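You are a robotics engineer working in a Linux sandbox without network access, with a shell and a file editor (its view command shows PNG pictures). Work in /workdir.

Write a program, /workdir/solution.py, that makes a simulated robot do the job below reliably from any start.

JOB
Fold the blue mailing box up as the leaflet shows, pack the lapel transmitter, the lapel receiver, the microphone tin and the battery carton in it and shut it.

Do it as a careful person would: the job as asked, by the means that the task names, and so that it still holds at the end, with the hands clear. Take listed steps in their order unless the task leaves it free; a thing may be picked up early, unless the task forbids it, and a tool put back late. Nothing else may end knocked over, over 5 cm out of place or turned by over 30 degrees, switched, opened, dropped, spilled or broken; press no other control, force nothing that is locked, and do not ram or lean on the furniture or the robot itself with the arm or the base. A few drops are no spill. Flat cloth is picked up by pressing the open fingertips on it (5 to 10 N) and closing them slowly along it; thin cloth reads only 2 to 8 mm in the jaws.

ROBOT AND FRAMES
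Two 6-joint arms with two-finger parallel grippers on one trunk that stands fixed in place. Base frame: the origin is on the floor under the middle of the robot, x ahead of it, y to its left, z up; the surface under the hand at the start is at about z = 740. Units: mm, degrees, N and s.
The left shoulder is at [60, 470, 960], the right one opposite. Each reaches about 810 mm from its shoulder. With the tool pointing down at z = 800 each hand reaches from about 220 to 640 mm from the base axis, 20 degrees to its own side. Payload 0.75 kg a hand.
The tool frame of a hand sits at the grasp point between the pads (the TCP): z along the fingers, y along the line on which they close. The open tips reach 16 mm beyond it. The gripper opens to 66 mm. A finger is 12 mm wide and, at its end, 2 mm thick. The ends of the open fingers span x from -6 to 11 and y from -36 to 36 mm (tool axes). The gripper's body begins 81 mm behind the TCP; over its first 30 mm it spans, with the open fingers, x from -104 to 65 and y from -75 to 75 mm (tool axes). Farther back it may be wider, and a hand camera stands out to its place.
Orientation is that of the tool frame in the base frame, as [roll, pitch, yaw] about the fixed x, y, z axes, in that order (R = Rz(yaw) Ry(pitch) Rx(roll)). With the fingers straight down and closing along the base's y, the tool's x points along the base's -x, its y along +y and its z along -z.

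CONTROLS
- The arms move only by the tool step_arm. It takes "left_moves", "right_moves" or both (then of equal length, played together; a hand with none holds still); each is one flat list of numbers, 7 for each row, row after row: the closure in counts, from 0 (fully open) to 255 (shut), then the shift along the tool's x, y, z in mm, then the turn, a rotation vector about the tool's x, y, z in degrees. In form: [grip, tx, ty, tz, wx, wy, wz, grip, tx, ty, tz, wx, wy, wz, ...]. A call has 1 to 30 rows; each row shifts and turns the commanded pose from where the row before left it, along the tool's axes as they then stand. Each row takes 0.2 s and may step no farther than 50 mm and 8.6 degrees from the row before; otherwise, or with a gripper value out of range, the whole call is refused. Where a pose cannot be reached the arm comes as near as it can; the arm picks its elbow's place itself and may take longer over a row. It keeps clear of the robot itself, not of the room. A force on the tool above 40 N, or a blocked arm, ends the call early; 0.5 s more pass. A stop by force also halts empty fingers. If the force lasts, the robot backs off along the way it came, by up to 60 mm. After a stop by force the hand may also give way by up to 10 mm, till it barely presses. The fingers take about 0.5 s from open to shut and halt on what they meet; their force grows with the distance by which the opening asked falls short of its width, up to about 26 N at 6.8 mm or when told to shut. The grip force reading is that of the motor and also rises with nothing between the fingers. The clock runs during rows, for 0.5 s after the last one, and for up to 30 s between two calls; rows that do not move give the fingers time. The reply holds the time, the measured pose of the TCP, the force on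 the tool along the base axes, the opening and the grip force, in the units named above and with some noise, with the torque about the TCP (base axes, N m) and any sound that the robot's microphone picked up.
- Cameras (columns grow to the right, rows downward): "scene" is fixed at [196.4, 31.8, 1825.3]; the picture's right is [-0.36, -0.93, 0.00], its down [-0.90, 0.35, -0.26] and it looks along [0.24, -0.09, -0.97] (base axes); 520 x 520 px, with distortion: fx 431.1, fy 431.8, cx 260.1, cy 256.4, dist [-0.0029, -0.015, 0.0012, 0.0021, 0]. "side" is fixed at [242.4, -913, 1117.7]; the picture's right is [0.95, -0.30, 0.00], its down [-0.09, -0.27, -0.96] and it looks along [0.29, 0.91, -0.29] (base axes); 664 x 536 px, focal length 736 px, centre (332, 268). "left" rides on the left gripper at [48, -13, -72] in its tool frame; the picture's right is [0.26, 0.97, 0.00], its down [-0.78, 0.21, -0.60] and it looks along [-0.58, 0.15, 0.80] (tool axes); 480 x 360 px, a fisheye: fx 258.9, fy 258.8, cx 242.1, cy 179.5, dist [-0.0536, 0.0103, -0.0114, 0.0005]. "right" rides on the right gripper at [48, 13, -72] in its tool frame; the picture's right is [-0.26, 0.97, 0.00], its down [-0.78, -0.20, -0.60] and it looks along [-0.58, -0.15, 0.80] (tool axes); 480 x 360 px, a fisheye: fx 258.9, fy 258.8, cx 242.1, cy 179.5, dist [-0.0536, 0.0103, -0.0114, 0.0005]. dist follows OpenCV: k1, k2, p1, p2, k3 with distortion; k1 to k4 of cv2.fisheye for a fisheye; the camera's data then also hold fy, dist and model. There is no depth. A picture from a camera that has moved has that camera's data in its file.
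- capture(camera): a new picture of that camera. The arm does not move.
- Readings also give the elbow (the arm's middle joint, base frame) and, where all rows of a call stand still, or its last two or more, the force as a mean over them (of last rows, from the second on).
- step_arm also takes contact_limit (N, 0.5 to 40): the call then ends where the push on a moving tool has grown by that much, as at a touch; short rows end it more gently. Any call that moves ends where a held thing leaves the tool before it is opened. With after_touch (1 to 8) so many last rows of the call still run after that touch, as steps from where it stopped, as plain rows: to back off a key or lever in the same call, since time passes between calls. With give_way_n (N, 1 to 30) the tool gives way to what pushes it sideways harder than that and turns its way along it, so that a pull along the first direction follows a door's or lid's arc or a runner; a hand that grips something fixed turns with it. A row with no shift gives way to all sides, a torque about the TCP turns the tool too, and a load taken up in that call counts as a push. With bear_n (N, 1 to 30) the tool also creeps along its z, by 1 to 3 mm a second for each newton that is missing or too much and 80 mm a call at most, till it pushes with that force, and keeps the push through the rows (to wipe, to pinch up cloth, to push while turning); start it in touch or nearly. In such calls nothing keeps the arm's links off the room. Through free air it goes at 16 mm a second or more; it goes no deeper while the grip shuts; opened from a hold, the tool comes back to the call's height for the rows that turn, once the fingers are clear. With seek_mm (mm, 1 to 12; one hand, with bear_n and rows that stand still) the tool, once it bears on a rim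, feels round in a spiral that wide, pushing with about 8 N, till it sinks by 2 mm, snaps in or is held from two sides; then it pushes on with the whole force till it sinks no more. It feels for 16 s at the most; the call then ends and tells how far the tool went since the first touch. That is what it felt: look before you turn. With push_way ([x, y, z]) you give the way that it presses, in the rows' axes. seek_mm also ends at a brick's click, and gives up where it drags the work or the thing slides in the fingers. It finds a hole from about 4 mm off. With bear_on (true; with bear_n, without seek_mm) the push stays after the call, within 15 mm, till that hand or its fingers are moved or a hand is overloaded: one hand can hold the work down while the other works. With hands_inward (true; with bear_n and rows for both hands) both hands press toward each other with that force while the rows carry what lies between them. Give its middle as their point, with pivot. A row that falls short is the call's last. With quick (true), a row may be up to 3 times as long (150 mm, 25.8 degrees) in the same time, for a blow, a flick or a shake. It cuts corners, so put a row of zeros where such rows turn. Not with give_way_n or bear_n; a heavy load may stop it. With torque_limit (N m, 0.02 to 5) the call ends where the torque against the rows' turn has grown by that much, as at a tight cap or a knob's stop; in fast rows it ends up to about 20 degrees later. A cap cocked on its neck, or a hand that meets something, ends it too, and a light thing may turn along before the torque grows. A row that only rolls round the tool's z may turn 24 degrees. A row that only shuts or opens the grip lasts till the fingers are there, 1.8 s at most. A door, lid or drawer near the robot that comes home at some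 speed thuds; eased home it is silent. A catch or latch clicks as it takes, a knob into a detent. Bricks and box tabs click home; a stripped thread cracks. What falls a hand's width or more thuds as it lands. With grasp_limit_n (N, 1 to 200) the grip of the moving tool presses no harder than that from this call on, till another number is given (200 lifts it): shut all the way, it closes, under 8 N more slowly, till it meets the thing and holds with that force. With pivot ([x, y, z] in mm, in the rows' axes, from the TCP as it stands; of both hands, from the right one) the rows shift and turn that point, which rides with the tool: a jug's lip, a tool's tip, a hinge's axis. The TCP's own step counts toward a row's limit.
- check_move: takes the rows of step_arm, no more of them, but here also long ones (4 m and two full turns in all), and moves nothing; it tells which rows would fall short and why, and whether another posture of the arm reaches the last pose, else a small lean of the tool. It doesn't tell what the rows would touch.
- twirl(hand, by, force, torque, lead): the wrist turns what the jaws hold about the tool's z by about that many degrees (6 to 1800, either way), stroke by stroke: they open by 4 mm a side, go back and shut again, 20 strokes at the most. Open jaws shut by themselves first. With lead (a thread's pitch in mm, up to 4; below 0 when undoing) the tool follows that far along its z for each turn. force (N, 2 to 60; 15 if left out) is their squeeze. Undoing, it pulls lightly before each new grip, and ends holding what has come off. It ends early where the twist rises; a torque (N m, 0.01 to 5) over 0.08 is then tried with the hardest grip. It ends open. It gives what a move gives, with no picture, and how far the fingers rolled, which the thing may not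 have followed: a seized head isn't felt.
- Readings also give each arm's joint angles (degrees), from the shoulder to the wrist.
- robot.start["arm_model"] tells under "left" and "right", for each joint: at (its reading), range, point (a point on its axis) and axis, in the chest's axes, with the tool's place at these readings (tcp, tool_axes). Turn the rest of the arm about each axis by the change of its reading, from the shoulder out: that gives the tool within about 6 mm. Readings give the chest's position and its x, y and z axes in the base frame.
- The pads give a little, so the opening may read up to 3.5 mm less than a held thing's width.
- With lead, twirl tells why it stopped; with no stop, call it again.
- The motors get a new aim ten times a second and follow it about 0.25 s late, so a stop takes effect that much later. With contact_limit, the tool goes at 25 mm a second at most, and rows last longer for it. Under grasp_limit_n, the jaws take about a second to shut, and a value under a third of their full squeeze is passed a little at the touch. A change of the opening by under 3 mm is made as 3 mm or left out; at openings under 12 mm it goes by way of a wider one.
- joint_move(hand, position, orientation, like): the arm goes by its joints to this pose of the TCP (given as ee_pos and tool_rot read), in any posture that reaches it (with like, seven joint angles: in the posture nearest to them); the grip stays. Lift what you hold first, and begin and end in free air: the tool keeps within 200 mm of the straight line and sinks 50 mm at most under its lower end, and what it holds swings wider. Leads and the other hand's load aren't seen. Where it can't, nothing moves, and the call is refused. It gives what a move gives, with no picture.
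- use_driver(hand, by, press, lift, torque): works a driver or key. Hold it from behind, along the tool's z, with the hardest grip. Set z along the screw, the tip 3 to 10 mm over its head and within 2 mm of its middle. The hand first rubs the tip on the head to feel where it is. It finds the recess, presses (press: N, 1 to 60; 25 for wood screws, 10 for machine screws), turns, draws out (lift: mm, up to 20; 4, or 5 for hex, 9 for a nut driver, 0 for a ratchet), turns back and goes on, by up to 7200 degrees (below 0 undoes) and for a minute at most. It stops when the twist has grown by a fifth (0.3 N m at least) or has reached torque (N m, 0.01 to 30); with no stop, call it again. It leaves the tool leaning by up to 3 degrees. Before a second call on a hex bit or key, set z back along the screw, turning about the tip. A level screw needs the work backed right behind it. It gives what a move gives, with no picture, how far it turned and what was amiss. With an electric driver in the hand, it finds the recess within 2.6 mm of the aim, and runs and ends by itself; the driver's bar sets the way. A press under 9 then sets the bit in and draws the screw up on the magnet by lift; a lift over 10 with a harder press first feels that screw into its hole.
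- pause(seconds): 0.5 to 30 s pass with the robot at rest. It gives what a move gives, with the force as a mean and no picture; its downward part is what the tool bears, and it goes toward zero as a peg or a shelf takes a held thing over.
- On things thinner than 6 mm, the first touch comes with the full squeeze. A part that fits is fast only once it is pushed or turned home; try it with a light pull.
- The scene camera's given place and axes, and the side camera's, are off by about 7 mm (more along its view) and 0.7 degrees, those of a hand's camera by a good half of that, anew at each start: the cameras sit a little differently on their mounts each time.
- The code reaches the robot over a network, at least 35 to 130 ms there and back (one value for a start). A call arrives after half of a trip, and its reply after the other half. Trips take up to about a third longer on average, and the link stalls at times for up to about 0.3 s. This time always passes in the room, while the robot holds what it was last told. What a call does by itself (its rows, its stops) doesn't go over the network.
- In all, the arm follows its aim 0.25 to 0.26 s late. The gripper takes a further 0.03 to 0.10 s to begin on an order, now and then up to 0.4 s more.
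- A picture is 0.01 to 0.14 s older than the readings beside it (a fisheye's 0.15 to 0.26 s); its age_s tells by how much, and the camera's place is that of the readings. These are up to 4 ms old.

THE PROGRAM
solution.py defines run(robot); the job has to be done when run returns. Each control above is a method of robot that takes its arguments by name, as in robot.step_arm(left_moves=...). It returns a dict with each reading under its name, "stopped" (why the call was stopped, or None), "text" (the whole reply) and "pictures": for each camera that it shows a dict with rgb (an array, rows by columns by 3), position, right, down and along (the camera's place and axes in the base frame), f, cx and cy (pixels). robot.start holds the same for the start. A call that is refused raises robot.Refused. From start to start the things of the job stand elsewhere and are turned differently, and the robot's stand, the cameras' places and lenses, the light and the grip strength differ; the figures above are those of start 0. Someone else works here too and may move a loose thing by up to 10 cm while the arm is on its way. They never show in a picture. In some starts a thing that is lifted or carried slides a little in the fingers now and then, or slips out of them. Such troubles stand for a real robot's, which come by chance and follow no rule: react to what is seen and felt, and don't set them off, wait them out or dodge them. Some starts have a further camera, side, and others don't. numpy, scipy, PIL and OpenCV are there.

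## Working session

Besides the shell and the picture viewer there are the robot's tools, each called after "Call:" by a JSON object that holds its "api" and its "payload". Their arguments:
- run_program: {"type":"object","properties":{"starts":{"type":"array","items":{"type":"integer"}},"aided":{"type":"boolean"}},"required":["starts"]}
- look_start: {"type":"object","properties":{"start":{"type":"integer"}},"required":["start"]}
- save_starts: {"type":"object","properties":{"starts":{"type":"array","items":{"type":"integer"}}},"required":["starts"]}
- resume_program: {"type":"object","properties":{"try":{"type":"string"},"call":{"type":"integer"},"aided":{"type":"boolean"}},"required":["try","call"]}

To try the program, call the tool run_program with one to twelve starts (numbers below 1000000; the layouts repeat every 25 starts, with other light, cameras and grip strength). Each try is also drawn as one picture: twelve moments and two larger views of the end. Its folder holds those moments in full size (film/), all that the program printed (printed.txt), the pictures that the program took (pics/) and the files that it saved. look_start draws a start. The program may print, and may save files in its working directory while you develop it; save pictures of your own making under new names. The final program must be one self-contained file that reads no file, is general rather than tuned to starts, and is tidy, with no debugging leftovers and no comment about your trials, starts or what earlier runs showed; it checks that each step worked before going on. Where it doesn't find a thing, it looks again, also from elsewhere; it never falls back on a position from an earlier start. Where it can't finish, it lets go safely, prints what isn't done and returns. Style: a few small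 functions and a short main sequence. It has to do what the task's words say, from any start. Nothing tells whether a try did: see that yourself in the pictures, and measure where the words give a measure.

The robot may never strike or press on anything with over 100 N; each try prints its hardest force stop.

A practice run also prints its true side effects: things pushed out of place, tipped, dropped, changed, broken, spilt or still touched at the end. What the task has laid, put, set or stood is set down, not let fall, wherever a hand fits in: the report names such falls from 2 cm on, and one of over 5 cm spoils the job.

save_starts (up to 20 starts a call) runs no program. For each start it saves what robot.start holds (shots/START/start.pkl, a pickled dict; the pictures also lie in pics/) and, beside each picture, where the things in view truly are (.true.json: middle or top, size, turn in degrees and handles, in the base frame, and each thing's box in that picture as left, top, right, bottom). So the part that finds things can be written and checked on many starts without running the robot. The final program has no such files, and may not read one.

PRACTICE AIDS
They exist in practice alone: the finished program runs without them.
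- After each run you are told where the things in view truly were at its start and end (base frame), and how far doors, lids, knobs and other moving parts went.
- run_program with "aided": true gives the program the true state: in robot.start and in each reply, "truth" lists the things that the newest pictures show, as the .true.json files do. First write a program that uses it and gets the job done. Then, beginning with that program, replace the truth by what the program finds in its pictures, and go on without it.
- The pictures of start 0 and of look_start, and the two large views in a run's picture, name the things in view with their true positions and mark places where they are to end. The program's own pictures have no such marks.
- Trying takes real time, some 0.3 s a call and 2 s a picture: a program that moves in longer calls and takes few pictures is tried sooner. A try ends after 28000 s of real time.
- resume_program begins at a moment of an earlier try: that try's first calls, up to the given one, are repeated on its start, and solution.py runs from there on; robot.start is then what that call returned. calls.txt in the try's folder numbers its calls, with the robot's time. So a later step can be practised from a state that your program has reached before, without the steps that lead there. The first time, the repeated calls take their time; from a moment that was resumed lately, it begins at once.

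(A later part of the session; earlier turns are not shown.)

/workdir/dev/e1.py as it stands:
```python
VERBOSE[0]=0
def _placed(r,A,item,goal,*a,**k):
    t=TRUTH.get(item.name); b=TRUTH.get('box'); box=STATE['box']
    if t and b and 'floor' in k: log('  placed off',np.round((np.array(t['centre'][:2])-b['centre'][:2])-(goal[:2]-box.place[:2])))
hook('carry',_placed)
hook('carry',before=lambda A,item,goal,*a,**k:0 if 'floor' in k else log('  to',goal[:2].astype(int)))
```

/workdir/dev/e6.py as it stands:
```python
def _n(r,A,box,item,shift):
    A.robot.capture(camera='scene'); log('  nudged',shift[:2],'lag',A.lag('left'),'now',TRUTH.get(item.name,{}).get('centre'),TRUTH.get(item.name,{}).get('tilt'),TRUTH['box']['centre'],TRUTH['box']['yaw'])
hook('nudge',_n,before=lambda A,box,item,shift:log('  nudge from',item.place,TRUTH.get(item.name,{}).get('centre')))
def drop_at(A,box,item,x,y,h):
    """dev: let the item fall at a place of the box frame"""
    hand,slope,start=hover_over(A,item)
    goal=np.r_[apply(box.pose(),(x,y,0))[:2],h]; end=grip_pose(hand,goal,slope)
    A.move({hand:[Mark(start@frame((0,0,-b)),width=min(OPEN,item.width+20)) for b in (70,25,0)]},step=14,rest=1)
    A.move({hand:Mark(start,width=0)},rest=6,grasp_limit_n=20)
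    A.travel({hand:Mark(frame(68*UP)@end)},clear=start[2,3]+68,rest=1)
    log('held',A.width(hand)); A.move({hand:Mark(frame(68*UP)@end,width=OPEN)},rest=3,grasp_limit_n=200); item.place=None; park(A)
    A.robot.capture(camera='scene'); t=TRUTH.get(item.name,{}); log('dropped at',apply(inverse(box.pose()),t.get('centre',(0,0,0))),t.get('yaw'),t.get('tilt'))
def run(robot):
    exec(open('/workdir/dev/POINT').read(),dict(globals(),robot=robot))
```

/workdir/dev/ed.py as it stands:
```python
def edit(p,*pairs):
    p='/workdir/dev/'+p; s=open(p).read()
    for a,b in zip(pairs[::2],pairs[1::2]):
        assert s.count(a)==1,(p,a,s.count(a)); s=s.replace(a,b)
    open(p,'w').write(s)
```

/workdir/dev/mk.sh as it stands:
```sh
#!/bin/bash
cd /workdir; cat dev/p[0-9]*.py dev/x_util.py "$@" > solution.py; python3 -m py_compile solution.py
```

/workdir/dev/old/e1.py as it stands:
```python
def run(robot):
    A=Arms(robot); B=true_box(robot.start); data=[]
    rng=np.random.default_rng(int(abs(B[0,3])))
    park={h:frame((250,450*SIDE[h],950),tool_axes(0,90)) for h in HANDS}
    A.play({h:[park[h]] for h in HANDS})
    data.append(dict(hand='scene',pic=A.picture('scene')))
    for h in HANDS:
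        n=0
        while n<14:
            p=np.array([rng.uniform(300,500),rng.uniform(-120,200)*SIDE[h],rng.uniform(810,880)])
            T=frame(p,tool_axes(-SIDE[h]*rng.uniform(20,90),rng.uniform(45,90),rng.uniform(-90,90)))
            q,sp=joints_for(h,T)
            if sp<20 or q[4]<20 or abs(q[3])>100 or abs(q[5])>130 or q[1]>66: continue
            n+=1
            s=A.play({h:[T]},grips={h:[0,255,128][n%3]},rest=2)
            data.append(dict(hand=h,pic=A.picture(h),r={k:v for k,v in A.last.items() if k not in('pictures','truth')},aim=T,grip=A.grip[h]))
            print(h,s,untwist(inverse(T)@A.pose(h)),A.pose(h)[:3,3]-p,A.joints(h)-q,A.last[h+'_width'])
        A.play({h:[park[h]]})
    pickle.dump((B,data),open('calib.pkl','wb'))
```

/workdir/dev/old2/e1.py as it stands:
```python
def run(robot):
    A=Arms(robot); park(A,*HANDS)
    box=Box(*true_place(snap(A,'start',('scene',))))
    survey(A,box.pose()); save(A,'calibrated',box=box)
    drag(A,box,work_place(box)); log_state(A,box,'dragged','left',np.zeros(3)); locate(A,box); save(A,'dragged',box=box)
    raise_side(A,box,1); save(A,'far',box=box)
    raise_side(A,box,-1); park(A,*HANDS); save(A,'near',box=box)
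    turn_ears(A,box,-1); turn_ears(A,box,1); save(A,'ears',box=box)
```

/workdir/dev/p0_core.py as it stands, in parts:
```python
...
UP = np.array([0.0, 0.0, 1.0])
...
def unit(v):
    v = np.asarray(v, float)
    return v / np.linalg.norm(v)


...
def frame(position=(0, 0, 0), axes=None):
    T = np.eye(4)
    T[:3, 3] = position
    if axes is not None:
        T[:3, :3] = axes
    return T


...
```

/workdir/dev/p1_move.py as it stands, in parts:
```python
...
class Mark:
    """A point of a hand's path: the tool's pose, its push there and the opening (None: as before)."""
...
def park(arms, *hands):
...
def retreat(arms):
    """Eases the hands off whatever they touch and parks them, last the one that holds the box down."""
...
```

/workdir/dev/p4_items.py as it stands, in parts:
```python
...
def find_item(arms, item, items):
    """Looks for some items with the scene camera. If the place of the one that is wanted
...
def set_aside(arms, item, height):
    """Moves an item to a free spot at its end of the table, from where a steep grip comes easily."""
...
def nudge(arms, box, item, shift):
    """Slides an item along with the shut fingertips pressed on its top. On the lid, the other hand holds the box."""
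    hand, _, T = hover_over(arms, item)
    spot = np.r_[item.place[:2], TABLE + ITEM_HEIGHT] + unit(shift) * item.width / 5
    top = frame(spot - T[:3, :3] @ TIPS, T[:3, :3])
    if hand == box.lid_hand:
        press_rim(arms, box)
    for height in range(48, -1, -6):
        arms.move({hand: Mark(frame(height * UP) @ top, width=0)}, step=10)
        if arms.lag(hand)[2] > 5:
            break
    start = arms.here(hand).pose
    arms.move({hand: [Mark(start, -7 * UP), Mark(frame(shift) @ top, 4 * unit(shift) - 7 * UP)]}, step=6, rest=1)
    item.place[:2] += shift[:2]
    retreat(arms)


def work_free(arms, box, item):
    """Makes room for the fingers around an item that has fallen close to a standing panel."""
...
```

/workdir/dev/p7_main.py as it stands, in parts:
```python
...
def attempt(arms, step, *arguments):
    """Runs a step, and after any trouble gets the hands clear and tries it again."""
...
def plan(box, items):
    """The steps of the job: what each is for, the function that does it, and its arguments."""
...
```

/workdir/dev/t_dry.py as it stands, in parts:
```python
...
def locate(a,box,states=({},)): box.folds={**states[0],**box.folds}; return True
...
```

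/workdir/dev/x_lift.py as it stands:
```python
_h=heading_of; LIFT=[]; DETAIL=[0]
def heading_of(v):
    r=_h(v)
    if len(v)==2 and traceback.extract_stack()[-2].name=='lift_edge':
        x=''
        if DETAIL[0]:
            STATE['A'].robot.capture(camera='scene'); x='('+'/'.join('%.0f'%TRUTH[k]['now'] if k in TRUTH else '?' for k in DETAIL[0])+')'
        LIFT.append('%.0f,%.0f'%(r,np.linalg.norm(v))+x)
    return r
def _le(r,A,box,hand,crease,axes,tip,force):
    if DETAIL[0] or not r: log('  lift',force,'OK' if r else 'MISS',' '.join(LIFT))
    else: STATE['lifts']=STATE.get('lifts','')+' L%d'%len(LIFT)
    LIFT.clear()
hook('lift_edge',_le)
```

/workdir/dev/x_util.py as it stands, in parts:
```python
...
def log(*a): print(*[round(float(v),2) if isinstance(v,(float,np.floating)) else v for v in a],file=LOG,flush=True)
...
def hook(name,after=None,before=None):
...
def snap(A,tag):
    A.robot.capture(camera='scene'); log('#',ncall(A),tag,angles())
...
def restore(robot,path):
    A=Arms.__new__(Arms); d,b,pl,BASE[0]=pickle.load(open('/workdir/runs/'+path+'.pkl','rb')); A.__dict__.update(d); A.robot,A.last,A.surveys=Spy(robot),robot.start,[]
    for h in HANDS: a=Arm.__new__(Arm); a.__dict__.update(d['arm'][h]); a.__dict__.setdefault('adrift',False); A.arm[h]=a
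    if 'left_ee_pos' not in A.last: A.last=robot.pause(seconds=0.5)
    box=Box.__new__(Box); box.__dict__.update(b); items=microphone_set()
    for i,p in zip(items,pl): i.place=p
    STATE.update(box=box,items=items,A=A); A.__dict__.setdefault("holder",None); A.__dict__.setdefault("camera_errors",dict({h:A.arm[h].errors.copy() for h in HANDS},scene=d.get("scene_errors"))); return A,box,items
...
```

Call:
{"api": "resume_program", "payload": {"try": "118_start135", "call": 511, "aided": true}}

```text
start 135: the program ran to its end; ended at 1973 s after 547 calls; force stops 1, the hardest at 46 N; side effects: none; picture: runs/121_start135/film.png
truly, at the start (base frame, mm): blue mailing box middle [388.0, -31.0, 741.0], turned 1.0 degrees; lapel transmitter middle [514.0, -312.0, 750.0], turned -90.0 degrees; blue mailing box inside top [388.0, -30.0, 743.0], turned 1.0 degrees; lapel receiver middle [383.0, -343.0, 750.0], turned -22.0 degrees; microphone tin middle [565.0, 422.0, 749.0], turned -160.0 degrees; battery carton middle [548.0, 304.0, 748.0], turned 34.0 degrees; blue mailing box inner wall middle [390.0, -199.0, 741.0], turned to -0.0 degrees (shut 90.0, open 0.0); blue mailing box wall top middle [390.0, -170.0, 741.0], turned to -0.0 degrees (shut 90.0, open 0.0); blue mailing box front wall middle [389.0, -140.0, 741.0], turned to -0.0 degrees (shut 90.0, open 0.0); blue mailing box back wall middle [387.0, 77.0, 741.0], turned to -0.0 degrees (shut 90.0, open 0.0); blue mailing box left back ear middle [259.0, 74.0, 741.0], turned to 0.0 degrees (shut 90.0, open 0.0); blue mailing box lid middle [385.0, 180.0, 741.0], turned to 0.0 degrees (shut 90.0, open 0.0); blue mailing box left lid wing middle [268.0, 182.0, 741.0],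 turned to 0.0 degrees (shut 90.0, open 0.0); blue mailing box left front ear middle [261.0, -141.0, 741.0], turned to -0.0 degrees (shut 90.0, open 0.0); blue mailing box left side middle [260.0, -33.0, 741.0], turned to 0.0 degrees (shut 90.0, open 0.0); blue mailing box right front ear middle [517.0, -137.0, 741.0], turned to -0.0 degrees (shut 90.0, open 0.0)
truly, at the end (base frame, mm): blue mailing box middle [452.0, 3.0, 741.0], turned 2.0 degrees; lapel transmitter middle [494.0, -22.0, 753.0], turned -88.0 degrees; blue mailing box inside top [452.0, 5.0, 743.0], turned 2.0 degrees; lapel receiver middle [395.0, -30.0, 753.0], turned -86.0 degrees; microphone tin middle [487.0, 35.0, 752.0], turned -152.0 degrees; battery carton middle [398.0, 27.0, 751.0], turned -87.0 degrees; blue mailing box lid flap middle [445.0, 177.0, 936.0], turned to 54.6 degrees (shut 90.0, open 0.0); blue mailing box left lid wing middle [348.0, 134.0, 860.0], turned to 86.9 degrees (shut 90.0, open 0.0); blue mailing box lid middle [446.0, 155.0, 848.0], turned to 19.8 degrees (shut 90.0, open 0.0); blue mailing box left front ear middle [383.0, -78.0, 768.0], turned to 89.6 degrees (shut 90.0, open 0.0); blue mailing box left back ear middle [376.0, 80.0, 768.0], turned to 87.4 degrees (shut 90.0, open 0.0)
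truly, parts that move: blue mailing box inner wall turns from 90 (shut) to 0 (open) degrees: -0 at the start, -0 to 92.9 on the way, 92.9 at the end; blue mailing box wall top turns from 90 (shut) to 0 (open) degrees: -0 at the start, -0 to 90.4 on the way, 86.3 at the end; blue mailing box front wall turns from 90 (shut) to 0 (open) degrees: -0 at the start, -0 to 90.6 on the way, 89.5 at the end; blue mailing box back wall turns from 90 (shut) to 0 (open) degrees: -0 at the start, -0 to 90.8 on the way, 44.7 at the end; blue mailing box left back ear turns from 90 (shut) to 0 (open) degrees: 0 at the start, 0 to 88 on the way, 87.4 at the end; blue mailing box lid turns from 90 (shut) to 0 (open) degrees: 0 at the start, -1.2 to 40.2 on the way, 19.8 at the end; blue mailing box left lid wing turns from 90 (shut) to 0 (open) degrees: 0 at the start, 0 to 90.1 on the way, 86.9 at the end; blue mailing box left front ear turns from 90 (shut) to 0 (open) degrees: -0 at the start, -0 to 90.9 on the way, 89.6 at the end
```

```bash
cd /workdir; cat > dev/lg3.sh <<'E'
#!/bin/bash
sed -e 's/ \(Fw\|inw\|wtop\|[LR]side\|[LR][BF]ear\)=[-0-9]*//g; s/\.0\b//g; s/  */ /g; s/{.*} stopped//; s/lag \[[^]]*\]//; s/the force on the tool passed its limit at/F/; s/(the readings.*//; s/microphone \|battery \|lapel //' /workdir/runs/$1/log.txt | grep -v "spot scene" | cut -c1-150 | head -${2:-70} | tr '\n' ';' | cut -c1-4000
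E
chmod +x dev/lg3.sh; dev/lg3.sh 121_start135
```

```text
--- carton 85 200;held 30.3;dropped at [ 74.5 202.2 30. ] 91 55; nudge from [486. 182. -3.] [474, 185, 770]; spot left carton 0.84 [492. 184. 0.] err [18. -1. -1.];!! call 533 {'stopped in row 14 (left hand)': 'F 46 N ; nudged [-53.1 -13.1]  now [468, 189, 752] 0 [404, -11, 741] 1; nudge from [473. 186. 0.] [468, 189, 752]; nudged [-39.5 -3.2]  now [431, 190, 752] 0 [407, -8, 741] 2; to [390 440];# 585 aside [407, -8] 2 Lwing=87 flap=59 Rwing=77;--- carton 10 303;held 30.6;dropped at [ 6.3 281.7 19. ] 92 90; nudge from [412. 269. 9.] [405, 269, 759]; spot left carton 0.70 [416. 270. 15.] err [11. 1. 13.]; nudged [ 4.5 -35.7]  now [404, 264, 752] 180 [412, -5, 741] 3; nudge from [408. 262. 3.] [404, 264, 752]; nudged [ -0.4 -25.6]  now [408, 242, 752] 180 [416, -1, 741] 4; to [390 440];# 662 aside [416, -1] 4 Lwing=87 flap=55 Rwing=77;--- tin 20 305;held 47.4;dropped at [ 13. 256.9 13. ] -147 0; to [490 440];# 692 aside [416, -1] 4 Lwing=87 flap=53 Rwing=77;--- carton -60 280;held 30.3;dropped at [-69.3 270.6 12. ] -84 180; nudge from [333. 258. -3.] [331, 259, 752]; nudged [35.5 4.9]  now [365, 263, 752] 180 [419, 1, 741] 5; nudge from [369. 261. 0.] [365, 263, 752]; nudged [ 3.2 -22.1]  now [373, 242, 752] 180 [422, 3, 741] 5; to [390 470];# 770 aside [422, 3] 5 Lwing=87 flap=51 Rwing=77;--- tin 100 240;held 47.4;dropped at [ 54.2 247.5 13. ] -97 180; nudge from [459. 248. -29.1] [455, 250, 753]; nudged [-34.4 -2.9]  now [426, 249, 753] 180 [425, 5, 741] 6; to [470 440]; spot left tin 0.96 [464. 443. -3.8] err [ 38. 194. 0.];# 824 aside [0] None ;--- carton 30 318;held 30.3;dropped at [-425.6 46.6 -740. ] None None; to [430 530];# 854 aside [0] None ;> 854 pack tin; placed off [-5. -2.];< ok 20s d2 [404, -8] 2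 Rwing=77;> 882 pack carton; placed off [-8. -2.];< ok 9s d0 [404, -8] 2 Lwing=87 flap=46 Rwing=77;> 896 shut;TROUBLE 922 Trouble('the lid does not swing over') [404, -7] 3 Lwing=87 flap=46;> 928 shut;TROUBLE 948 Trouble('the lid does not swing over') [406, -6] 2 Bw=43 lid=18;> 954 shut;TROUBLE 974 Trouble('the lid does not swing over') [414, -4] 2 Bw=44 lid=19;> 980 shut;TROUBLE 1000 Trouble('the lid does not swing over') [421, -1] 3 Bw=44 lid=19;> 1006 shut;TROUBLE 1026 Trouble('the lid does not swing over') [428, 2] 3 Bw=44 lid=20;> 1032 shut;TROUBLE 1052 Trouble('the lid does not swing over') [439, 4] 3 Bw=45 lid=20;GAVE UP the lid does not swing over;
```

```bash
cd /workdir; python3 - <<'E'
import sys; sys.path.insert(0,'/workdir/dev')
from ed import edit
edit('p4_items.py',"Mark(frame(shift) @ top, 4 * unit(shift) - 7 * UP)]","Mark(frame(shift) @ start, 4 * unit(shift) - 7 * UP)]")
E
cat > dev/POINT <<'E'
A,box,items=restore(robot,'118_start135/c511')
for k,x,y,h in ((3,85,200,0),(3,10,303,30),(2,20,305,0),(3,-60,280,-30),(2,0,335,0)):
    it=items[k]; log('---',it.name,x,y)
    try:
        find_item(A,it,[it]); work_free(A,box,it); drop_at(A,box,it,x,y,h); locate(A,box); find_item(A,it,[it]); work_free(A,box,it); 
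        set_aside(A,it,68); park(A); snap(A,'aside')
    except Trouble as e: log('TROUBLE',e); retreat(A)
try:
    for st in plan(box,items)[18:]: attempt(A,*st[1:])
except Trouble as e: log('GAVE UP',e)
E
dev/mk.sh dev/x_lift.py dev/e1.py dev/e6.py
```

```text
(no output)
```

Call:
{"api": "resume_program", "payload": {"try": "118_start135", "call": 511, "aided": true}}

```text
start 135: the program ran to its end; ended at 1805 s after 444 calls; force stops 0; side effects: none; picture: runs/122_start135/film.png
truly, at the start (base frame, mm): blue mailing box middle [388.0, -31.0, 741.0], turned 1.0 degrees; lapel transmitter middle [514.0, -312.0, 750.0], turned -90.0 degrees; blue mailing box inside top [388.0, -30.0, 743.0], turned 1.0 degrees; lapel receiver middle [383.0, -343.0, 750.0], turned -22.0 degrees; microphone tin middle [565.0, 422.0, 749.0], turned -160.0 degrees; battery carton middle [548.0, 304.0, 748.0], turned 34.0 degrees; blue mailing box inner wall middle [390.0, -199.0, 741.0], turned to -0.0 degrees (shut 90.0, open 0.0); blue mailing box wall top middle [390.0, -170.0, 741.0], turned to -0.0 degrees (shut 90.0, open 0.0); blue mailing box front wall middle [389.0, -140.0, 741.0], turned to -0.0 degrees (shut 90.0, open 0.0); blue mailing box back wall middle [387.0, 77.0, 741.0], turned to -0.0 degrees (shut 90.0, open 0.0); blue mailing box left back ear middle [259.0, 74.0, 741.0], turned to 0.0 degrees (shut 90.0, open 0.0); blue mailing box lid middle [385.0, 180.0, 741.0], turned to 0.0 degrees (shut 90.0, open 0.0); blue mailing box left lid wing middle [268.0, 182.0, 741.0], turned to 0.0 degrees (shut 90.0, open 0.0); blue mailing box left front ear middle [261.0, -141.0, 741.0], turned to -0.0 degrees (shut 90.0, open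 0.0); blue mailing box left side middle [260.0, -33.0, 741.0], turned to 0.0 degrees (shut 90.0, open 0.0); blue mailing box right front ear middle [517.0, -137.0, 741.0], turned to -0.0 degrees (shut 90.0, open 0.0)
truly, at the end (base frame, mm): blue mailing box middle [453.0, -1.0, 741.0], turned 1.0 degrees; lapel transmitter middle [495.0, -29.0, 753.0], turned -92.0 degrees; blue mailing box inside top [453.0, 1.0, 743.0], turned 1.0 degrees; lapel receiver middle [389.0, -33.0, 753.0], turned -89.0 degrees; microphone tin middle [492.0, 26.0, 752.0], turned 42.0 degrees; battery carton middle [399.0, 23.0, 751.0], turned -90.0 degrees; blue mailing box lid flap middle [450.0, 174.0, 936.0], turned to 54.6 degrees (shut 90.0, open 0.0); blue mailing box left lid wing middle [353.0, 133.0, 859.0], turned to 86.9 degrees (shut 90.0, open 0.0); blue mailing box lid middle [451.0, 152.0, 848.0], turned to 19.7 degrees (shut 90.0, open 0.0); blue mailing box left front ear middle [382.0, -81.0, 768.0], turned to 89.6 degrees (shut 90.0, open 0.0); blue mailing box left back ear middle [379.0, 77.0, 768.0], turned to 87.4 degrees (shut 90.0, open 0.0)
truly, parts that move: blue mailing box inner wall turns from 90 (shut) to 0 (open) degrees: -0 at the start, -0 to 92 on the way, 92 at the end; blue mailing box wall top turns from 90 (shut) to 0 (open) degrees: -0 at the start, -0 to 90.4 on the way, 87.3 at the end; blue mailing box front wall turns from 90 (shut) to 0 (open) degrees: -0 at the start, -0 to 90.6 on the way, 89.5 at the end; blue mailing box back wall turns from 90 (shut) to 0 (open) degrees: -0 at the start, -0 to 90.8 on the way, 44.4 at the end; blue mailing box left back ear turns from 90 (shut) to 0 (open) degrees: 0 at the start, 0 to 88 on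 the way, 87.4 at the end; blue mailing box lid turns from 90 (shut) to 0 (open) degrees: 0 at the start, -1.7 to 40.2 on the way, 19.7 at the end; blue mailing box left lid wing turns from 90 (shut) to 0 (open) degrees: 0 at the start, 0 to 90.1 on the way, 86.9 at the end; blue mailing box left front ear turns from 90 (shut) to 0 (open) degrees: -0 at the start, -0 to 90.8 on the way, 89.6 at the end
```

```bash
cd /workdir; dev/lg3.sh 122_start135
```

```text
--- carton 85 200;held 30.3;dropped at [ 74.5 203.2 30. ] 89 56; nudge from [486. 183. -3.] [474, 186, 770]; spot left carton 0.84 [491. 185. -3.] err [17. -1. -2.]; nudged [-54.1 -9. ]  now [434, 178, 752] 180 [405, -11, 741] 2; to [390 440];# 560 aside [405, -11] 2 Lwing=87 flap=59 Rwing=78;--- carton 10 303;held 30.3;dropped at [ 7.4 268.2 19. ] 92 90; nudge from [412. 251. 18.] [404, 252, 759]; spot left carton 0.67 [414. 254. 24.] err [10. 2. 22.]; nudged [ -0.7 -20.9]  now [400, 253, 752] 0 [409, -9, 741] 3; to [390 440];# 613 aside [409, -9] 3 Lwing=87 flap=51 Rwing=78;--- tin 20 305;held 47.4;dropped at [ 12.5 248.3 13. ] -148 0; to [490 440];# 643 aside [409, -9] 3 Lwing=87 lid=-2 flap=49 Rwing=78;--- carton -60 280;held 30.3;dropped at [-66.5 270.3 12. ] -93 0; nudge from [330. 252. 171.] [331, 253, 752]; nudged [36. 4.4]  now [367, 256, 752] 0 [414, -6, 741] 4; nudge from [369. 254. 0.] [367, 256, 752]; nudged [ 3. -20.9]  now [374, 238, 752] 0 [418, -3, 741] 4; to [390 440];# 721 aside [418, -3] 4 Lwing=87 flap=48 Rwing=79;--- tin 0 335;held 47.7;dropped at [ -7.7 399.4 9. ] 118 180; to [490 440]; spot left tin 0.96 [486. 442. -3.8] err [106. 52. 0.];# 751 aside [0] None ;> 751 pack tin; placed off [-6. -2.];< ok 20s d2 [404, -10] 3 Rwing=79;> 779 pack carton; placed off [-4. -2.];< ok 9s d0 [404, -10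] 3 Lwing=87 flap=47 Rwing=79;> 793 shut;TROUBLE 819 Trouble('the lid does not swing over') [403, -8] 3 Lwing=87 flap=47;> 825 shut;TROUBLE 845 Trouble('the lid does not swing over') [410, -5] 4 Bw=43 lid=18;> 851 shut;TROUBLE 871 Trouble('the lid does not swing over') [412, -4] 3 Bw=44 lid=19;> 877 shut;TROUBLE 897 Trouble('the lid does not swing over') [418, -3] 3 Bw=44 lid=19;> 903 shut;TROUBLE 923 Trouble('the lid does not swing over') [431, -2] 2 Bw=45 lid=20;> 929 shut;TROUBLE 949 Trouble('the lid does not swing over') [443, -2] 1 Bw=44 lid=20;GAVE UP the lid does not swing over;
```

```bash
cd /workdir; cat >> dev/e1.py <<'E'
hook('nudge',before=lambda A,box,item,shift:log('  NUDGE',item.place,shift[:2]))
E
dev/mk.sh dev/x_lift.py dev/e1.py
```

```text
(no output)
```

Call:
{"api": "run_program", "payload": {"starts": [140,142,143,144,145,146,147,148,149,150,153,154], "aided": true}}

```text
start 140: the program ran to its end; ended at 1302 s after 611 calls; force stops 0; side effects: none; picture: runs/123_start140/film.png
truly, at the start (base frame, mm): blue mailing box middle [444.0, -81.0, 741.0], turned 17.0 degrees; lapel transmitter middle [522.0, -424.0, 750.0], turned -85.0 degrees; blue mailing box inside top [444.0, -79.0, 743.0], turned 17.0 degrees; lapel receiver middle [412.0, -380.0, 750.0], turned -82.0 degrees; microphone tin middle [267.0, 292.0, 749.0], turned 91.0 degrees; battery carton middle [409.0, 385.0, 748.0], turned -128.0 degrees; blue mailing box left front ear middle [353.0, -221.0, 741.0], turned to -0.0 degrees (shut 90.0, open 0.0); blue mailing box left side middle [322.0, -118.0, 741.0], turned to 0.0 degrees (shut 90.0, open 0.0); blue mailing box lid middle [384.0, 121.0, 741.0], turned to 0.0 degrees (shut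 90.0, open 0.0); blue mailing box left lid wing middle [270.0, 91.0, 741.0], turned to 0.0 degrees (shut 90.0, open 0.0); blue mailing box front wall middle [476.0, -185.0, 741.0], turned to -0.0 degrees (shut 90.0, open 0.0); blue mailing box wall top middle [484.0, -213.0, 741.0], turned to -0.0 degrees (shut 90.0, open 0.0); blue mailing box back wall middle [413.0, 23.0, 741.0], turned to -0.0 degrees (shut 90.0, open 0.0); blue mailing box inner wall middle [493.0, -242.0, 741.0], turned to -0.0 degrees (shut 90.0, open 0.0); blue mailing box left back ear middle [291.0, -15.0, 741.0], turned to 0.0 degrees (shut 90.0, open 0.0); blue mailing box lid flap middle [355.0, 216.0, 741.0], turned to 0.0 degrees (shut 90.0, open 0.0)
truly, at the end (base frame, mm): blue mailing box middle [408.0, -12.0, 741.0], turned 2.0 degrees; lapel transmitter middle [451.0, -33.0, 753.0], turned -89.0 degrees; blue mailing box inside top [408.0, -10.0, 743.0], turned 2.0 degrees; lapel receiver middle [364.0, -37.0, 753.0], turned -88.0 degrees; microphone tin middle [445.0, 26.0, 752.0], turned 26.0 degrees; battery carton middle [361.0, 16.0, 751.0], turned -88.0 degrees; blue mailing box left front ear middle [338.0, -92.0, 768.0], turned to 89.6 degrees (shut 90.0, open 0.0); blue mailing box wall top middle [410.0, -90.0, 795.0], turned to 88.5 degrees (shut 90.0, open 0.0); blue mailing box front wall middle [410.0, -93.0, 768.0], turned to 89.5 degrees (shut 90.0, open 0.0); blue mailing box inner wall middle [410.0, -86.0, 769.0], turned to 90.7 degrees (shut 90.0, open 0.0); blue mailing box left back ear middle [334.0, 65.0, 768.0], turned to 89.5 degrees (shut 90.0, open 0.0)
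truly, parts that move: blue mailing box left front ear turns from 90 (shut) to 0 (open) degrees: -0 at the start, -48.4 to 153.7 on the way, 89.6 at the end; blue mailing box left side turns from 90 (shut) to 0 (open) degrees: 0 at the start, 0 to 151.9 on the way, 89.8 at the end; blue mailing box lid turns from 90 (shut) to 0 (open) degrees: 0 at the start, -0.8 to 94.2 on the way, 94.2 at the end; blue mailing box left lid wing turns from 90 (shut) to 0 (open) degrees: 0 at the start, 0 to 149.8 on the way, 88.3 at the end; blue mailing box front wall turns from 90 (shut) to 0 (open) degrees: -0 at the start, -0 to 90.5 on the way, 89.5 at the end; blue mailing box wall top turns from 90 (shut) to 0 (open) degrees: -0 at the start, -0 to 97.2 on the way, 88.5 at the end; blue mailing box back wall turns from 90 (shut) to 0 (open) degrees: -0 at the start, -0.5 to 90.5 on the way, 87.7 at the end; blue mailing box inner wall turns from 90 (shut) to 0 (open) degrees: -0 at the start, -0 to 109.8 on the way, 90.7 at the end

start 142: the program ran to its end; ended at 1238 s after 597 calls; force stops 1, the hardest at 40 N; side effects: none; picture: runs/123_start142/film.png
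truly, at the start (base frame, mm): blue mailing box middle [409.0, -120.0, 741.0], turned 17.0 degrees; lapel transmitter middle [555.0, -396.0, 750.0], turned -116.0 degrees; blue mailing box inside top [409.0, -118.0, 743.0], turned 17.0 degrees; lapel receiver middle [433.0, -570.0, 750.0], turned 178.0 degrees; microphone tin middle [521.0, 387.0, 749.0], turned 127.0 degrees; battery carton middle [526.0, 282.0, 748.0], turned 124.0 degrees; blue mailing box lid middle [346.0, 82.0, 741.0], turned to -0.0 degrees (shut 90.0, open 0.0); blue mailing box back wall middle [377.0, -16.0, 741.0], turned to -0.0 degrees (shut 90.0, open 0.0); blue mailing box left lid wing middle [233.0, 50.0, 741.0], turned to 0.0 degrees (shut 90.0, open 0.0); blue mailing box right lid wing middle [457.0, 120.0, 741.0], turned to 0.0 degrees (shut 90.0, open 0.0); blue mailing box lid flap middle [317.0, 176.0, 741.0], turned to 0.0 degrees (shut 90.0, open 0.0); blue mailing box left back ear middle [255.0, -55.0, 741.0], turned to 0.0 degrees (shut 90.0, open 0.0); blue mailing box inner wall middle [459.0, -280.0, 741.0], turned to -0.0 degrees (shut 90.0, open 0.0); blue mailing box right back ear middle [499.0, 21.0, 741.0], turned to 0.0 degrees (shut 90.0, open 0.0); blue mailing box wall top middle [451.0, -252.0, 741.0], turned to -0.0 degrees (shut 90.0, open 0.0); blue mailing box front wall middle [442.0, -223.0, 741.0], turned to -0.0 degrees (shut 90.0, open 0.0)
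truly, at the end (base frame, mm): blue mailing box middle [401.0, -16.0, 741.0], turned 1.0 degrees; lapel transmitter middle [442.0, -37.0, 753.0], turned -87.0 degrees; blue mailing box inside top [401.0, -14.0, 743.0], turned 1.0 degrees; lapel receiver middle [357.0, -41.0, 753.0], turned -88.0 degrees; microphone tin middle [438.0, 25.0, 752.0], turned 49.0 degrees; battery carton middle [357.0, 16.0, 751.0], turned 91.0 degrees; blue mailing box left front ear middle [331.0, -96.0, 768.0], turned to 89.6 degrees (shut 90.0, open 0.0); blue mailing box wall top middle [403.0, -94.0, 794.0], turned to 91.9 degrees (shut 90.0, open 0.0); blue mailing box front wall middle [403.0, -98.0, 768.0], turned to 89.5 degrees (shut 90.0, open 0.0); blue mailing box left back ear middle [327.0, 61.0, 768.0], turned to 89.5 degrees (shut 90.0, open 0.0); blue mailing box inner wall middle [403.0, -90.0, 768.0], turned to 87.3 degrees (shut 90.0, open 0.0)
truly, parts that move: blue mailing box lid turns from 90 (shut) to 0 (open) degrees: -0 at the start, -1.2 to 94.4 on the way, 94.2 at the end; blue mailing box back wall turns from 90 (shut) to 0 (open) degrees: -0 at the start, -0.1 to 90.5 on the way, 88.1 at the end; blue mailing box left lid wing turns from 90 (shut) to 0 (open) degrees: 0 at the start, 0 to 149.2 on the way, 88.1 at the end; blue mailing box right lid wing turns from 90 (shut) to 0 (open) degrees: 0 at the start, 0 to 161.4 on the way, 90.6 at the end; blue mailing box lid flap turns from 90 (shut) to 0 (open) degrees: 0 at the start, 0 to 121.8 on the way, 85.5 at the end; blue mailing box left back ear turns from 90 (shut) to 0 (open) degrees: 0 at the start, -56.5 to 153.2 on the way, 89.5 at the end; blue mailing box inner wall turns from 90 (shut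) to 0 (open) degrees: -0 at the start, -0 to 110.1 on the way, 87.3 at the end; blue mailing box right back ear turns from 90 (shut) to 0 (open) degrees: 0 at the start, -69.8 to 150.1 on the way, 89.5 at the end

start 143: the program ran to its end; ended at 1250 s after 602 calls; force stops 0; side effects: none; picture: runs/123_start143/film.png
truly, at the start (base frame, mm): blue mailing box middle [438.0, 66.0, 741.0], turned -6.0 degrees; lapel transmitter middle [564.0, -338.0, 750.0], turned -118.0 degrees; blue mailing box inside top [439.0, 68.0, 743.0], turned -6.0 degrees; lapel receiver middle [270.0, -272.0, 750.0], turned -46.0 degrees; microphone tin middle [294.0, 415.0, 749.0], turned -38.0 degrees; battery carton middle [497.0, 513.0, 748.0], turned -133.0 degrees; blue mailing box left back ear middle [323.0, 187.0, 741.0], turned to 0.0 degrees (shut 90.0, open 0.0); blue mailing box left front ear middle [299.0, -27.0, 741.0], turned to -0.0 degrees (shut 90.0, open 0.0); blue mailing box left side middle [311.0, 80.0, 741.0], turned to 0.0 degrees (shut 90.0, open 0.0); blue mailing box left lid wing middle [345.0, 292.0, 741.0], turned to 0.0 degrees (shut 90.0, open 0.0); blue mailing box inner wall middle [420.0, -101.0, 741.0], turned to -0.0 degrees (shut 90.0, open 0.0); blue mailing box back wall middle [450.0, 174.0, 741.0], turned to -0.0 degrees (shut 90.0, open 0.0); blue mailing box wall top middle [423.0, -71.0, 741.0], turned to -0.0 degrees (shut 90.0, open 0.0); blue mailing box front wall middle [427.0, -42.0, 741.0], turned to -0.0 degrees (shut 90.0, open 0.0); blue mailing box lid middle [462.0, 276.0, 741.0], turned to 0.0 degrees (shut 90.0, open 0.0); blue mailing box lid flap middle [473.0, 374.0, 741.0], turned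 to 0.0 degrees (shut 90.0, open 0.0)
truly, at the end (base frame, mm): blue mailing box middle [406.0, -13.0, 741.0], turned 1.0 degrees; lapel transmitter middle [450.0, -36.0, 753.0], turned -88.0 degrees; blue mailing box inside top [406.0, -11.0, 743.0], turned 1.0 degrees; lapel receiver middle [362.0, -38.0, 753.0], turned -90.0 degrees; microphone tin middle [442.0, 21.0, 752.0], turned -113.0 degrees; battery carton middle [358.0, 15.0, 751.0], turned -92.0 degrees; blue mailing box left front ear middle [336.0, -93.0, 768.0], turned to 89.6 degrees (shut 90.0, open 0.0); blue mailing box wall top middle [408.0, -91.0, 795.0], turned to 89.1 degrees (shut 90.0, open 0.0); blue mailing box left back ear middle [332.0, 64.0, 768.0], turned to 89.5 degrees (shut 90.0, open 0.0); blue mailing box front wall middle [408.0, -94.0, 768.0], turned to 89.5 degrees (shut 90.0, open 0.0)
truly, parts that move: blue mailing box left back ear turns from 90 (shut) to 0 (open) degrees: 0 at the start, -50 to 153.4 on the way, 89.5 at the end; blue mailing box left front ear turns from 90 (shut) to 0 (open) degrees: -0 at the start, -50 to 151.8 on the way, 89.6 at the end; blue mailing box left side turns from 90 (shut) to 0 (open) degrees: 0 at the start, 0 to 152.4 on the way, 89.8 at the end; blue mailing box left lid wing turns from 90 (shut) to 0 (open) degrees: 0 at the start, 0 to 147.3 on the way, 88.1 at the end; blue mailing box inner wall turns from 90 (shut) to 0 (open) degrees: -0 at the start, -0 to 110.4 on the way, 90.1 at the end; blue mailing box back wall turns from 90 (shut) to 0 (open) degrees: -0 at the start, -0.1 to 90.5 on the way, 87.8 at the end; blue mailing box wall top turns from 90 (shut) to 0 (open) degrees: -0 at the start, -0 to 97.2 on the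 way, 89.1 at the end; blue mailing box front wall turns from 90 (shut) to 0 (open) degrees: -0 at the start, -0 to 90.5 on the way, 89.5 at the end

start 144: the program ran to its end; ended at 1236 s after 583 calls; force stops 0; side effects: none; picture: runs/123_start144/film.png
truly, at the start (base frame, mm): blue mailing box middle [407.0, -72.0, 741.0], turned -12.0 degrees; lapel transmitter middle [620.0, -379.0, 750.0], turned -99.0 degrees; blue mailing box inside top [407.0, -71.0, 743.0], turned -12.0 degrees; lapel receiver middle [438.0, -435.0, 750.0], turned 13.0 degrees; microphone tin middle [329.0, 305.0, 749.0], turned -53.0 degrees; battery carton middle [453.0, 354.0, 748.0], turned -78.0 degrees; blue mailing box left back ear middle [304.0, 59.0, 741.0], turned to 0.0 degrees (shut 90.0, open 0.0); blue mailing box left lid wing middle [336.0, 162.0, 741.0], turned to 0.0 degrees (shut 90.0, open 0.0); blue mailing box back wall middle [429.0, 34.0, 741.0], turned to -0.0 degrees (shut 90.0, open 0.0); blue mailing box lid middle [450.0, 134.0, 741.0], turned to 0.0 degrees (shut 90.0, open 0.0); blue mailing box left side middle [282.0, -46.0, 741.0], turned to 0.0 degrees (shut 90.0, open 0.0); blue mailing box lid flap middle [471.0, 231.0, 741.0], turned to 0.0 degrees (shut 90.0, open 0.0); blue mailing box right lid wing middle [566.0, 114.0, 741.0], turned to 0.0 degrees (shut 90.0, open 0.0); blue mailing box right back ear middle [554.0, 7.0, 741.0], turned to 0.0 degrees (shut 90.0, open 0.0); blue mailing box left front ear middle [260.0, -151.0, 741.0], turned to -0.0 degrees (shut 90.0, open 0.0); blue mailing box front wall middle [385.0, -178.0, 741.0], turned to -0.0 degrees (shut 90.0, open 0.0)
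truly, at the end (base frame, mm): blue mailing box middle [409.0, -14.0, 741.0], turned 2.0 degrees; lapel transmitter middle [452.0, -36.0, 753.0], turned -88.0 degrees; blue mailing box inside top [409.0, -12.0, 743.0], turned 2.0 degrees; lapel receiver middle [360.0, -40.0, 753.0], turned 91.0 degrees; microphone tin middle [445.0, 23.0, 752.0], turned -104.0 degrees; battery carton middle [362.0, 14.0, 751.0], turned -88.0 degrees; blue mailing box left front ear middle [340.0, -95.0, 768.0], turned to 89.6 degrees (shut 90.0, open 0.0); blue mailing box wall top middle [412.0, -93.0, 795.0], turned to 89.0 degrees (shut 90.0, open 0.0); blue mailing box front wall middle [412.0, -96.0, 768.0], turned to 89.5 degrees (shut 90.0, open 0.0); blue mailing box inner wall middle [412.0, -89.0, 769.0], turned to 90.3 degrees (shut 90.0, open 0.0); blue mailing box left back ear middle [335.0, 62.0, 768.0], turned to 89.5 degrees (shut 90.0, open 0.0); blue mailing box lid flap middle [412.0, -84.0, 767.0], turned to 85.4 degrees (shut 90.0, open 0.0)
truly, parts that move: blue mailing box left back ear turns from 90 (shut) to 0 (open) degrees: 0 at the start, -51.8 to 155.6 on the way, 89.5 at the end; blue mailing box left lid wing turns from 90 (shut) to 0 (open) degrees: 0 at the start, 0 to 147.4 on the way, 88.1 at the end; blue mailing box back wall turns from 90 (shut) to 0 (open) degrees: -0 at the start, -0.1 to 90.5 on the way, 88 at the end; blue mailing box lid turns from 90 (shut) to 0 (open) degrees: 0 at the start, -0.8 to 94.5 on the way, 94.3 at the end; blue mailing box left side turns from 90 (shut) to 0 (open) degrees: 0 at the start, 0 to 153 on the way, 89.7 at the end; blue mailing box lid flap turns from 90 (shut) to 0 (open) degrees: 0 at the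 start, 0 to 121.1 on the way, 85.4 at the end; blue mailing box right lid wing turns from 90 (shut) to 0 (open) degrees: 0 at the start, 0 to 162.1 on the way, 89.7 at the end; blue mailing box right back ear turns from 90 (shut) to 0 (open) degrees: 0 at the start, -69.3 to 148.5 on the way, 83.5 at the end

start 145: the program ran to its end; ended at 1217 s after 588 calls; force stops 0; side effects: none; picture: runs/123_start145/film.png
truly, at the start (base frame, mm): blue mailing box middle [387.0, -3.0, 741.0], turned -12.0 degrees; lapel transmitter middle [469.0, -381.0, 750.0], turned 83.0 degrees; blue mailing box inside top [388.0, -1.0, 743.0], turned -12.0 degrees; lapel receiver middle [306.0, -387.0, 750.0], turned 83.0 degrees; microphone tin middle [625.0, 282.0, 749.0], turned -61.0 degrees; battery carton middle [307.0, 420.0, 748.0], turned 77.0 degrees; blue mailing box left back ear middle [285.0, 129.0, 741.0], turned to 0.0 degrees (shut 90.0, open 0.0); blue mailing box left side middle [262.0, 24.0, 741.0], turned to 0.0 degrees (shut 90.0, open 0.0); blue mailing box inner wall middle [352.0, -167.0, 741.0], turned to -0.0 degrees (shut 90.0, open 0.0); blue mailing box wall top middle [358.0, -138.0, 741.0], turned to -0.0 degrees (shut 90.0, open 0.0); blue mailing box front wall middle [365.0, -109.0, 741.0], turned to -0.0 degrees (shut 90.0, open 0.0); blue mailing box left front ear middle [240.0, -81.0, 741.0], turned to -0.0 degrees (shut 90.0, open 0.0); blue mailing box back wall middle [410.0, 103.0, 741.0], turned to -0.0 degrees (shut 90.0, open 0.0); blue mailing box left lid wing middle [318.0, 231.0, 741.0], turned to 0.0 degrees (shut 90.0, open 0.0); blue mailing box lid middle [432.0, 204.0, 741.0], turned to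 0.0 degrees (shut 90.0, open 0.0); blue mailing box right front ear middle [490.0, -135.0, 741.0], turned to -0.0 degrees (shut 90.0, open 0.0)
truly, at the end (base frame, mm): blue mailing box middle [402.0, -16.0, 741.0], turned 1.0 degrees; lapel transmitter middle [438.0, -39.0, 753.0], turned 91.0 degrees; blue mailing box inside top [402.0, -14.0, 743.0], turned 1.0 degrees; lapel receiver middle [354.0, -43.0, 753.0], turned 91.0 degrees; microphone tin middle [437.0, 21.0, 752.0], turned -86.0 degrees; battery carton middle [352.0, 12.0, 751.0], turned 93.0 degrees; blue mailing box left front ear middle [332.0, -96.0, 768.0], turned to 89.6 degrees (shut 90.0, open 0.0); blue mailing box wall top middle [404.0, -95.0, 794.0], turned to 90.6 degrees (shut 90.0, open 0.0); blue mailing box front wall middle [404.0, -98.0, 768.0], turned to 89.5 degrees (shut 90.0, open 0.0); blue mailing box inner wall middle [404.0, -91.0, 768.0], turned to 88.7 degrees (shut 90.0, open 0.0); blue mailing box lid flap middle [404.0, -86.0, 766.0], turned to 85.3 degrees (shut 90.0, open 0.0); blue mailing box left back ear middle [328.0, 61.0, 768.0], turned to 89.5 degrees (shut 90.0, open 0.0)
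truly, parts that move: blue mailing box left back ear turns from 90 (shut) to 0 (open) degrees: 0 at the start, -61.1 to 154 on the way, 89.5 at the end; blue mailing box left side turns from 90 (shut) to 0 (open) degrees: 0 at the start, 0 to 155.6 on the way, 89.8 at the end; blue mailing box inner wall turns from 90 (shut) to 0 (open) degrees: -0 at the start, -0 to 102 on the way, 88.7 at the end; blue mailing box wall top turns from 90 (shut) to 0 (open) degrees: -0 at the start, -0 to 97.6 on the way, 90.6 at the end; blue mailing box front wall turns from 90 (shut) to 0 (open) degrees: -0 at the start, -0 to 90.4 on the way, 89.5 at the end; blue mailing box left front ear turns from 90 (shut) to 0 (open) degrees: -0 at the start, -61.1 to 148.3 on the way, 89.6 at the end; blue mailing box back wall turns from 90 (shut) to 0 (open) degrees: -0 at the start, -0.1 to 90.5 on the way, 87.8 at the end; blue mailing box left lid wing turns from 90 (shut) to 0 (open) degrees: 0 at the start, 0 to 148.9 on the way, 88.4 at the end

start 146: the program ran to its end; ended at 1214 s after 568 calls; force stops 0; side effects: none; picture: runs/123_start146/film.png
truly, at the start (base frame, mm): blue mailing box middle [417.0, -70.0, 741.0], turned -10.0 degrees; lapel transmitter middle [544.0, -464.0, 750.0], turned -22.0 degrees; blue mailing box inside top [417.0, -69.0, 743.0], turned -10.0 degrees; lapel receiver middle [383.0, -479.0, 750.0], turned -144.0 degrees; microphone tin middle [646.0, 277.0, 749.0], turned -32.0 degrees; battery carton middle [352.0, 304.0, 748.0], turned 107.0 degrees; blue mailing box inner wall middle [387.0, -235.0, 741.0], turned to -0.0 degrees (shut 90.0, open 0.0); blue mailing box wall top middle [392.0, -206.0,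 741.0], turned to -0.0 degrees (shut 90.0, open 0.0); blue mailing box front wall middle [397.0, -177.0, 741.0], turned to -0.0 degrees (shut 90.0, open 0.0); blue mailing box right front ear middle [523.0, -199.0, 741.0], turned to -0.0 degrees (shut 90.0, open 0.0); blue mailing box left front ear middle [271.0, -153.0, 741.0], turned to -0.0 degrees (shut 90.0, open 0.0); blue mailing box left back ear middle [310.0, 58.0, 741.0], turned to 0.0 degrees (shut 90.0, open 0.0); blue mailing box right side middle [543.0, -93.0, 741.0], turned to 0.0 degrees (shut 90.0, open 0.0); blue mailing box left side middle [291.0, -48.0, 741.0], turned to 0.0 degrees (shut 90.0, open 0.0); blue mailing box left lid wing middle [339.0, 162.0, 741.0], turned to 0.0 degrees (shut 90.0, open 0.0); blue mailing box back wall middle [436.0, 36.0, 741.0], turned to -0.0 degrees (shut 90.0, open 0.0)
truly, at the end (base frame, mm): blue mailing box middle [408.0, -16.0, 741.0], turned 2.0 degrees; lapel transmitter middle [453.0, -36.0, 753.0], turned -88.0 degrees; blue mailing box inside top [408.0, -14.0, 743.0], turned 2.0 degrees; lapel receiver middle [369.0, -42.0, 753.0], turned -88.0 degrees; microphone tin middle [441.0, 22.0, 752.0], turned -57.0 degrees; battery carton middle [360.0, 12.0, 751.0], turned 90.0 degrees; blue mailing box left front ear middle [338.0, -97.0, 768.0], turned to 89.6 degrees (shut 90.0, open 0.0); blue mailing box wall top middle [410.0, -94.0, 795.0], turned to 90.2 degrees (shut 90.0, open 0.0); blue mailing box front wall middle [410.0, -98.0, 768.0], turned to 89.5 degrees (shut 90.0, open 0.0); blue mailing box inner wall middle [410.0, -91.0, 768.0], turned to 89.0 degrees (shut 90.0, open 0.0); blue mailing box lid flap middle [410.0, -86.0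, 767.0], turned to 85.3 degrees (shut 90.0, open 0.0); blue mailing box left back ear middle [333.0, 60.0, 768.0], turned to 89.5 degrees (shut 90.0, open 0.0)
truly, parts that move: blue mailing box inner wall turns from 90 (shut) to 0 (open) degrees: -0 at the start, -0 to 110.3 on the way, 89 at the end; blue mailing box wall top turns from 90 (shut) to 0 (open) degrees: -0 at the start, -0 to 97.8 on the way, 90.2 at the end; blue mailing box front wall turns from 90 (shut) to 0 (open) degrees: -0 at the start, -0 to 90.5 on the way, 89.5 at the end; blue mailing box right front ear turns from 90 (shut) to 0 (open) degrees: -0 at the start, -68.1 to 149.5 on the way, 89.6 at the end; blue mailing box left front ear turns from 90 (shut) to 0 (open) degrees: -0 at the start, -55 to 150.2 on the way, 89.6 at the end; blue mailing box left back ear turns from 90 (shut) to 0 (open) degrees: 0 at the start, -55 to 154.6 on the way, 89.5 at the end; blue mailing box right side turns from 90 (shut) to 0 (open) degrees: 0 at the start, 0 to 158.9 on the way, 89.3 at the end; blue mailing box left side turns from 90 (shut) to 0 (open) degrees: 0 at the start, 0 to 153.9 on the way, 89.8 at the end

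start 147: the program ran to its end; ended at 1260 s after 605 calls; force stops 0; side effects: none; picture: runs/123_start147/film.png
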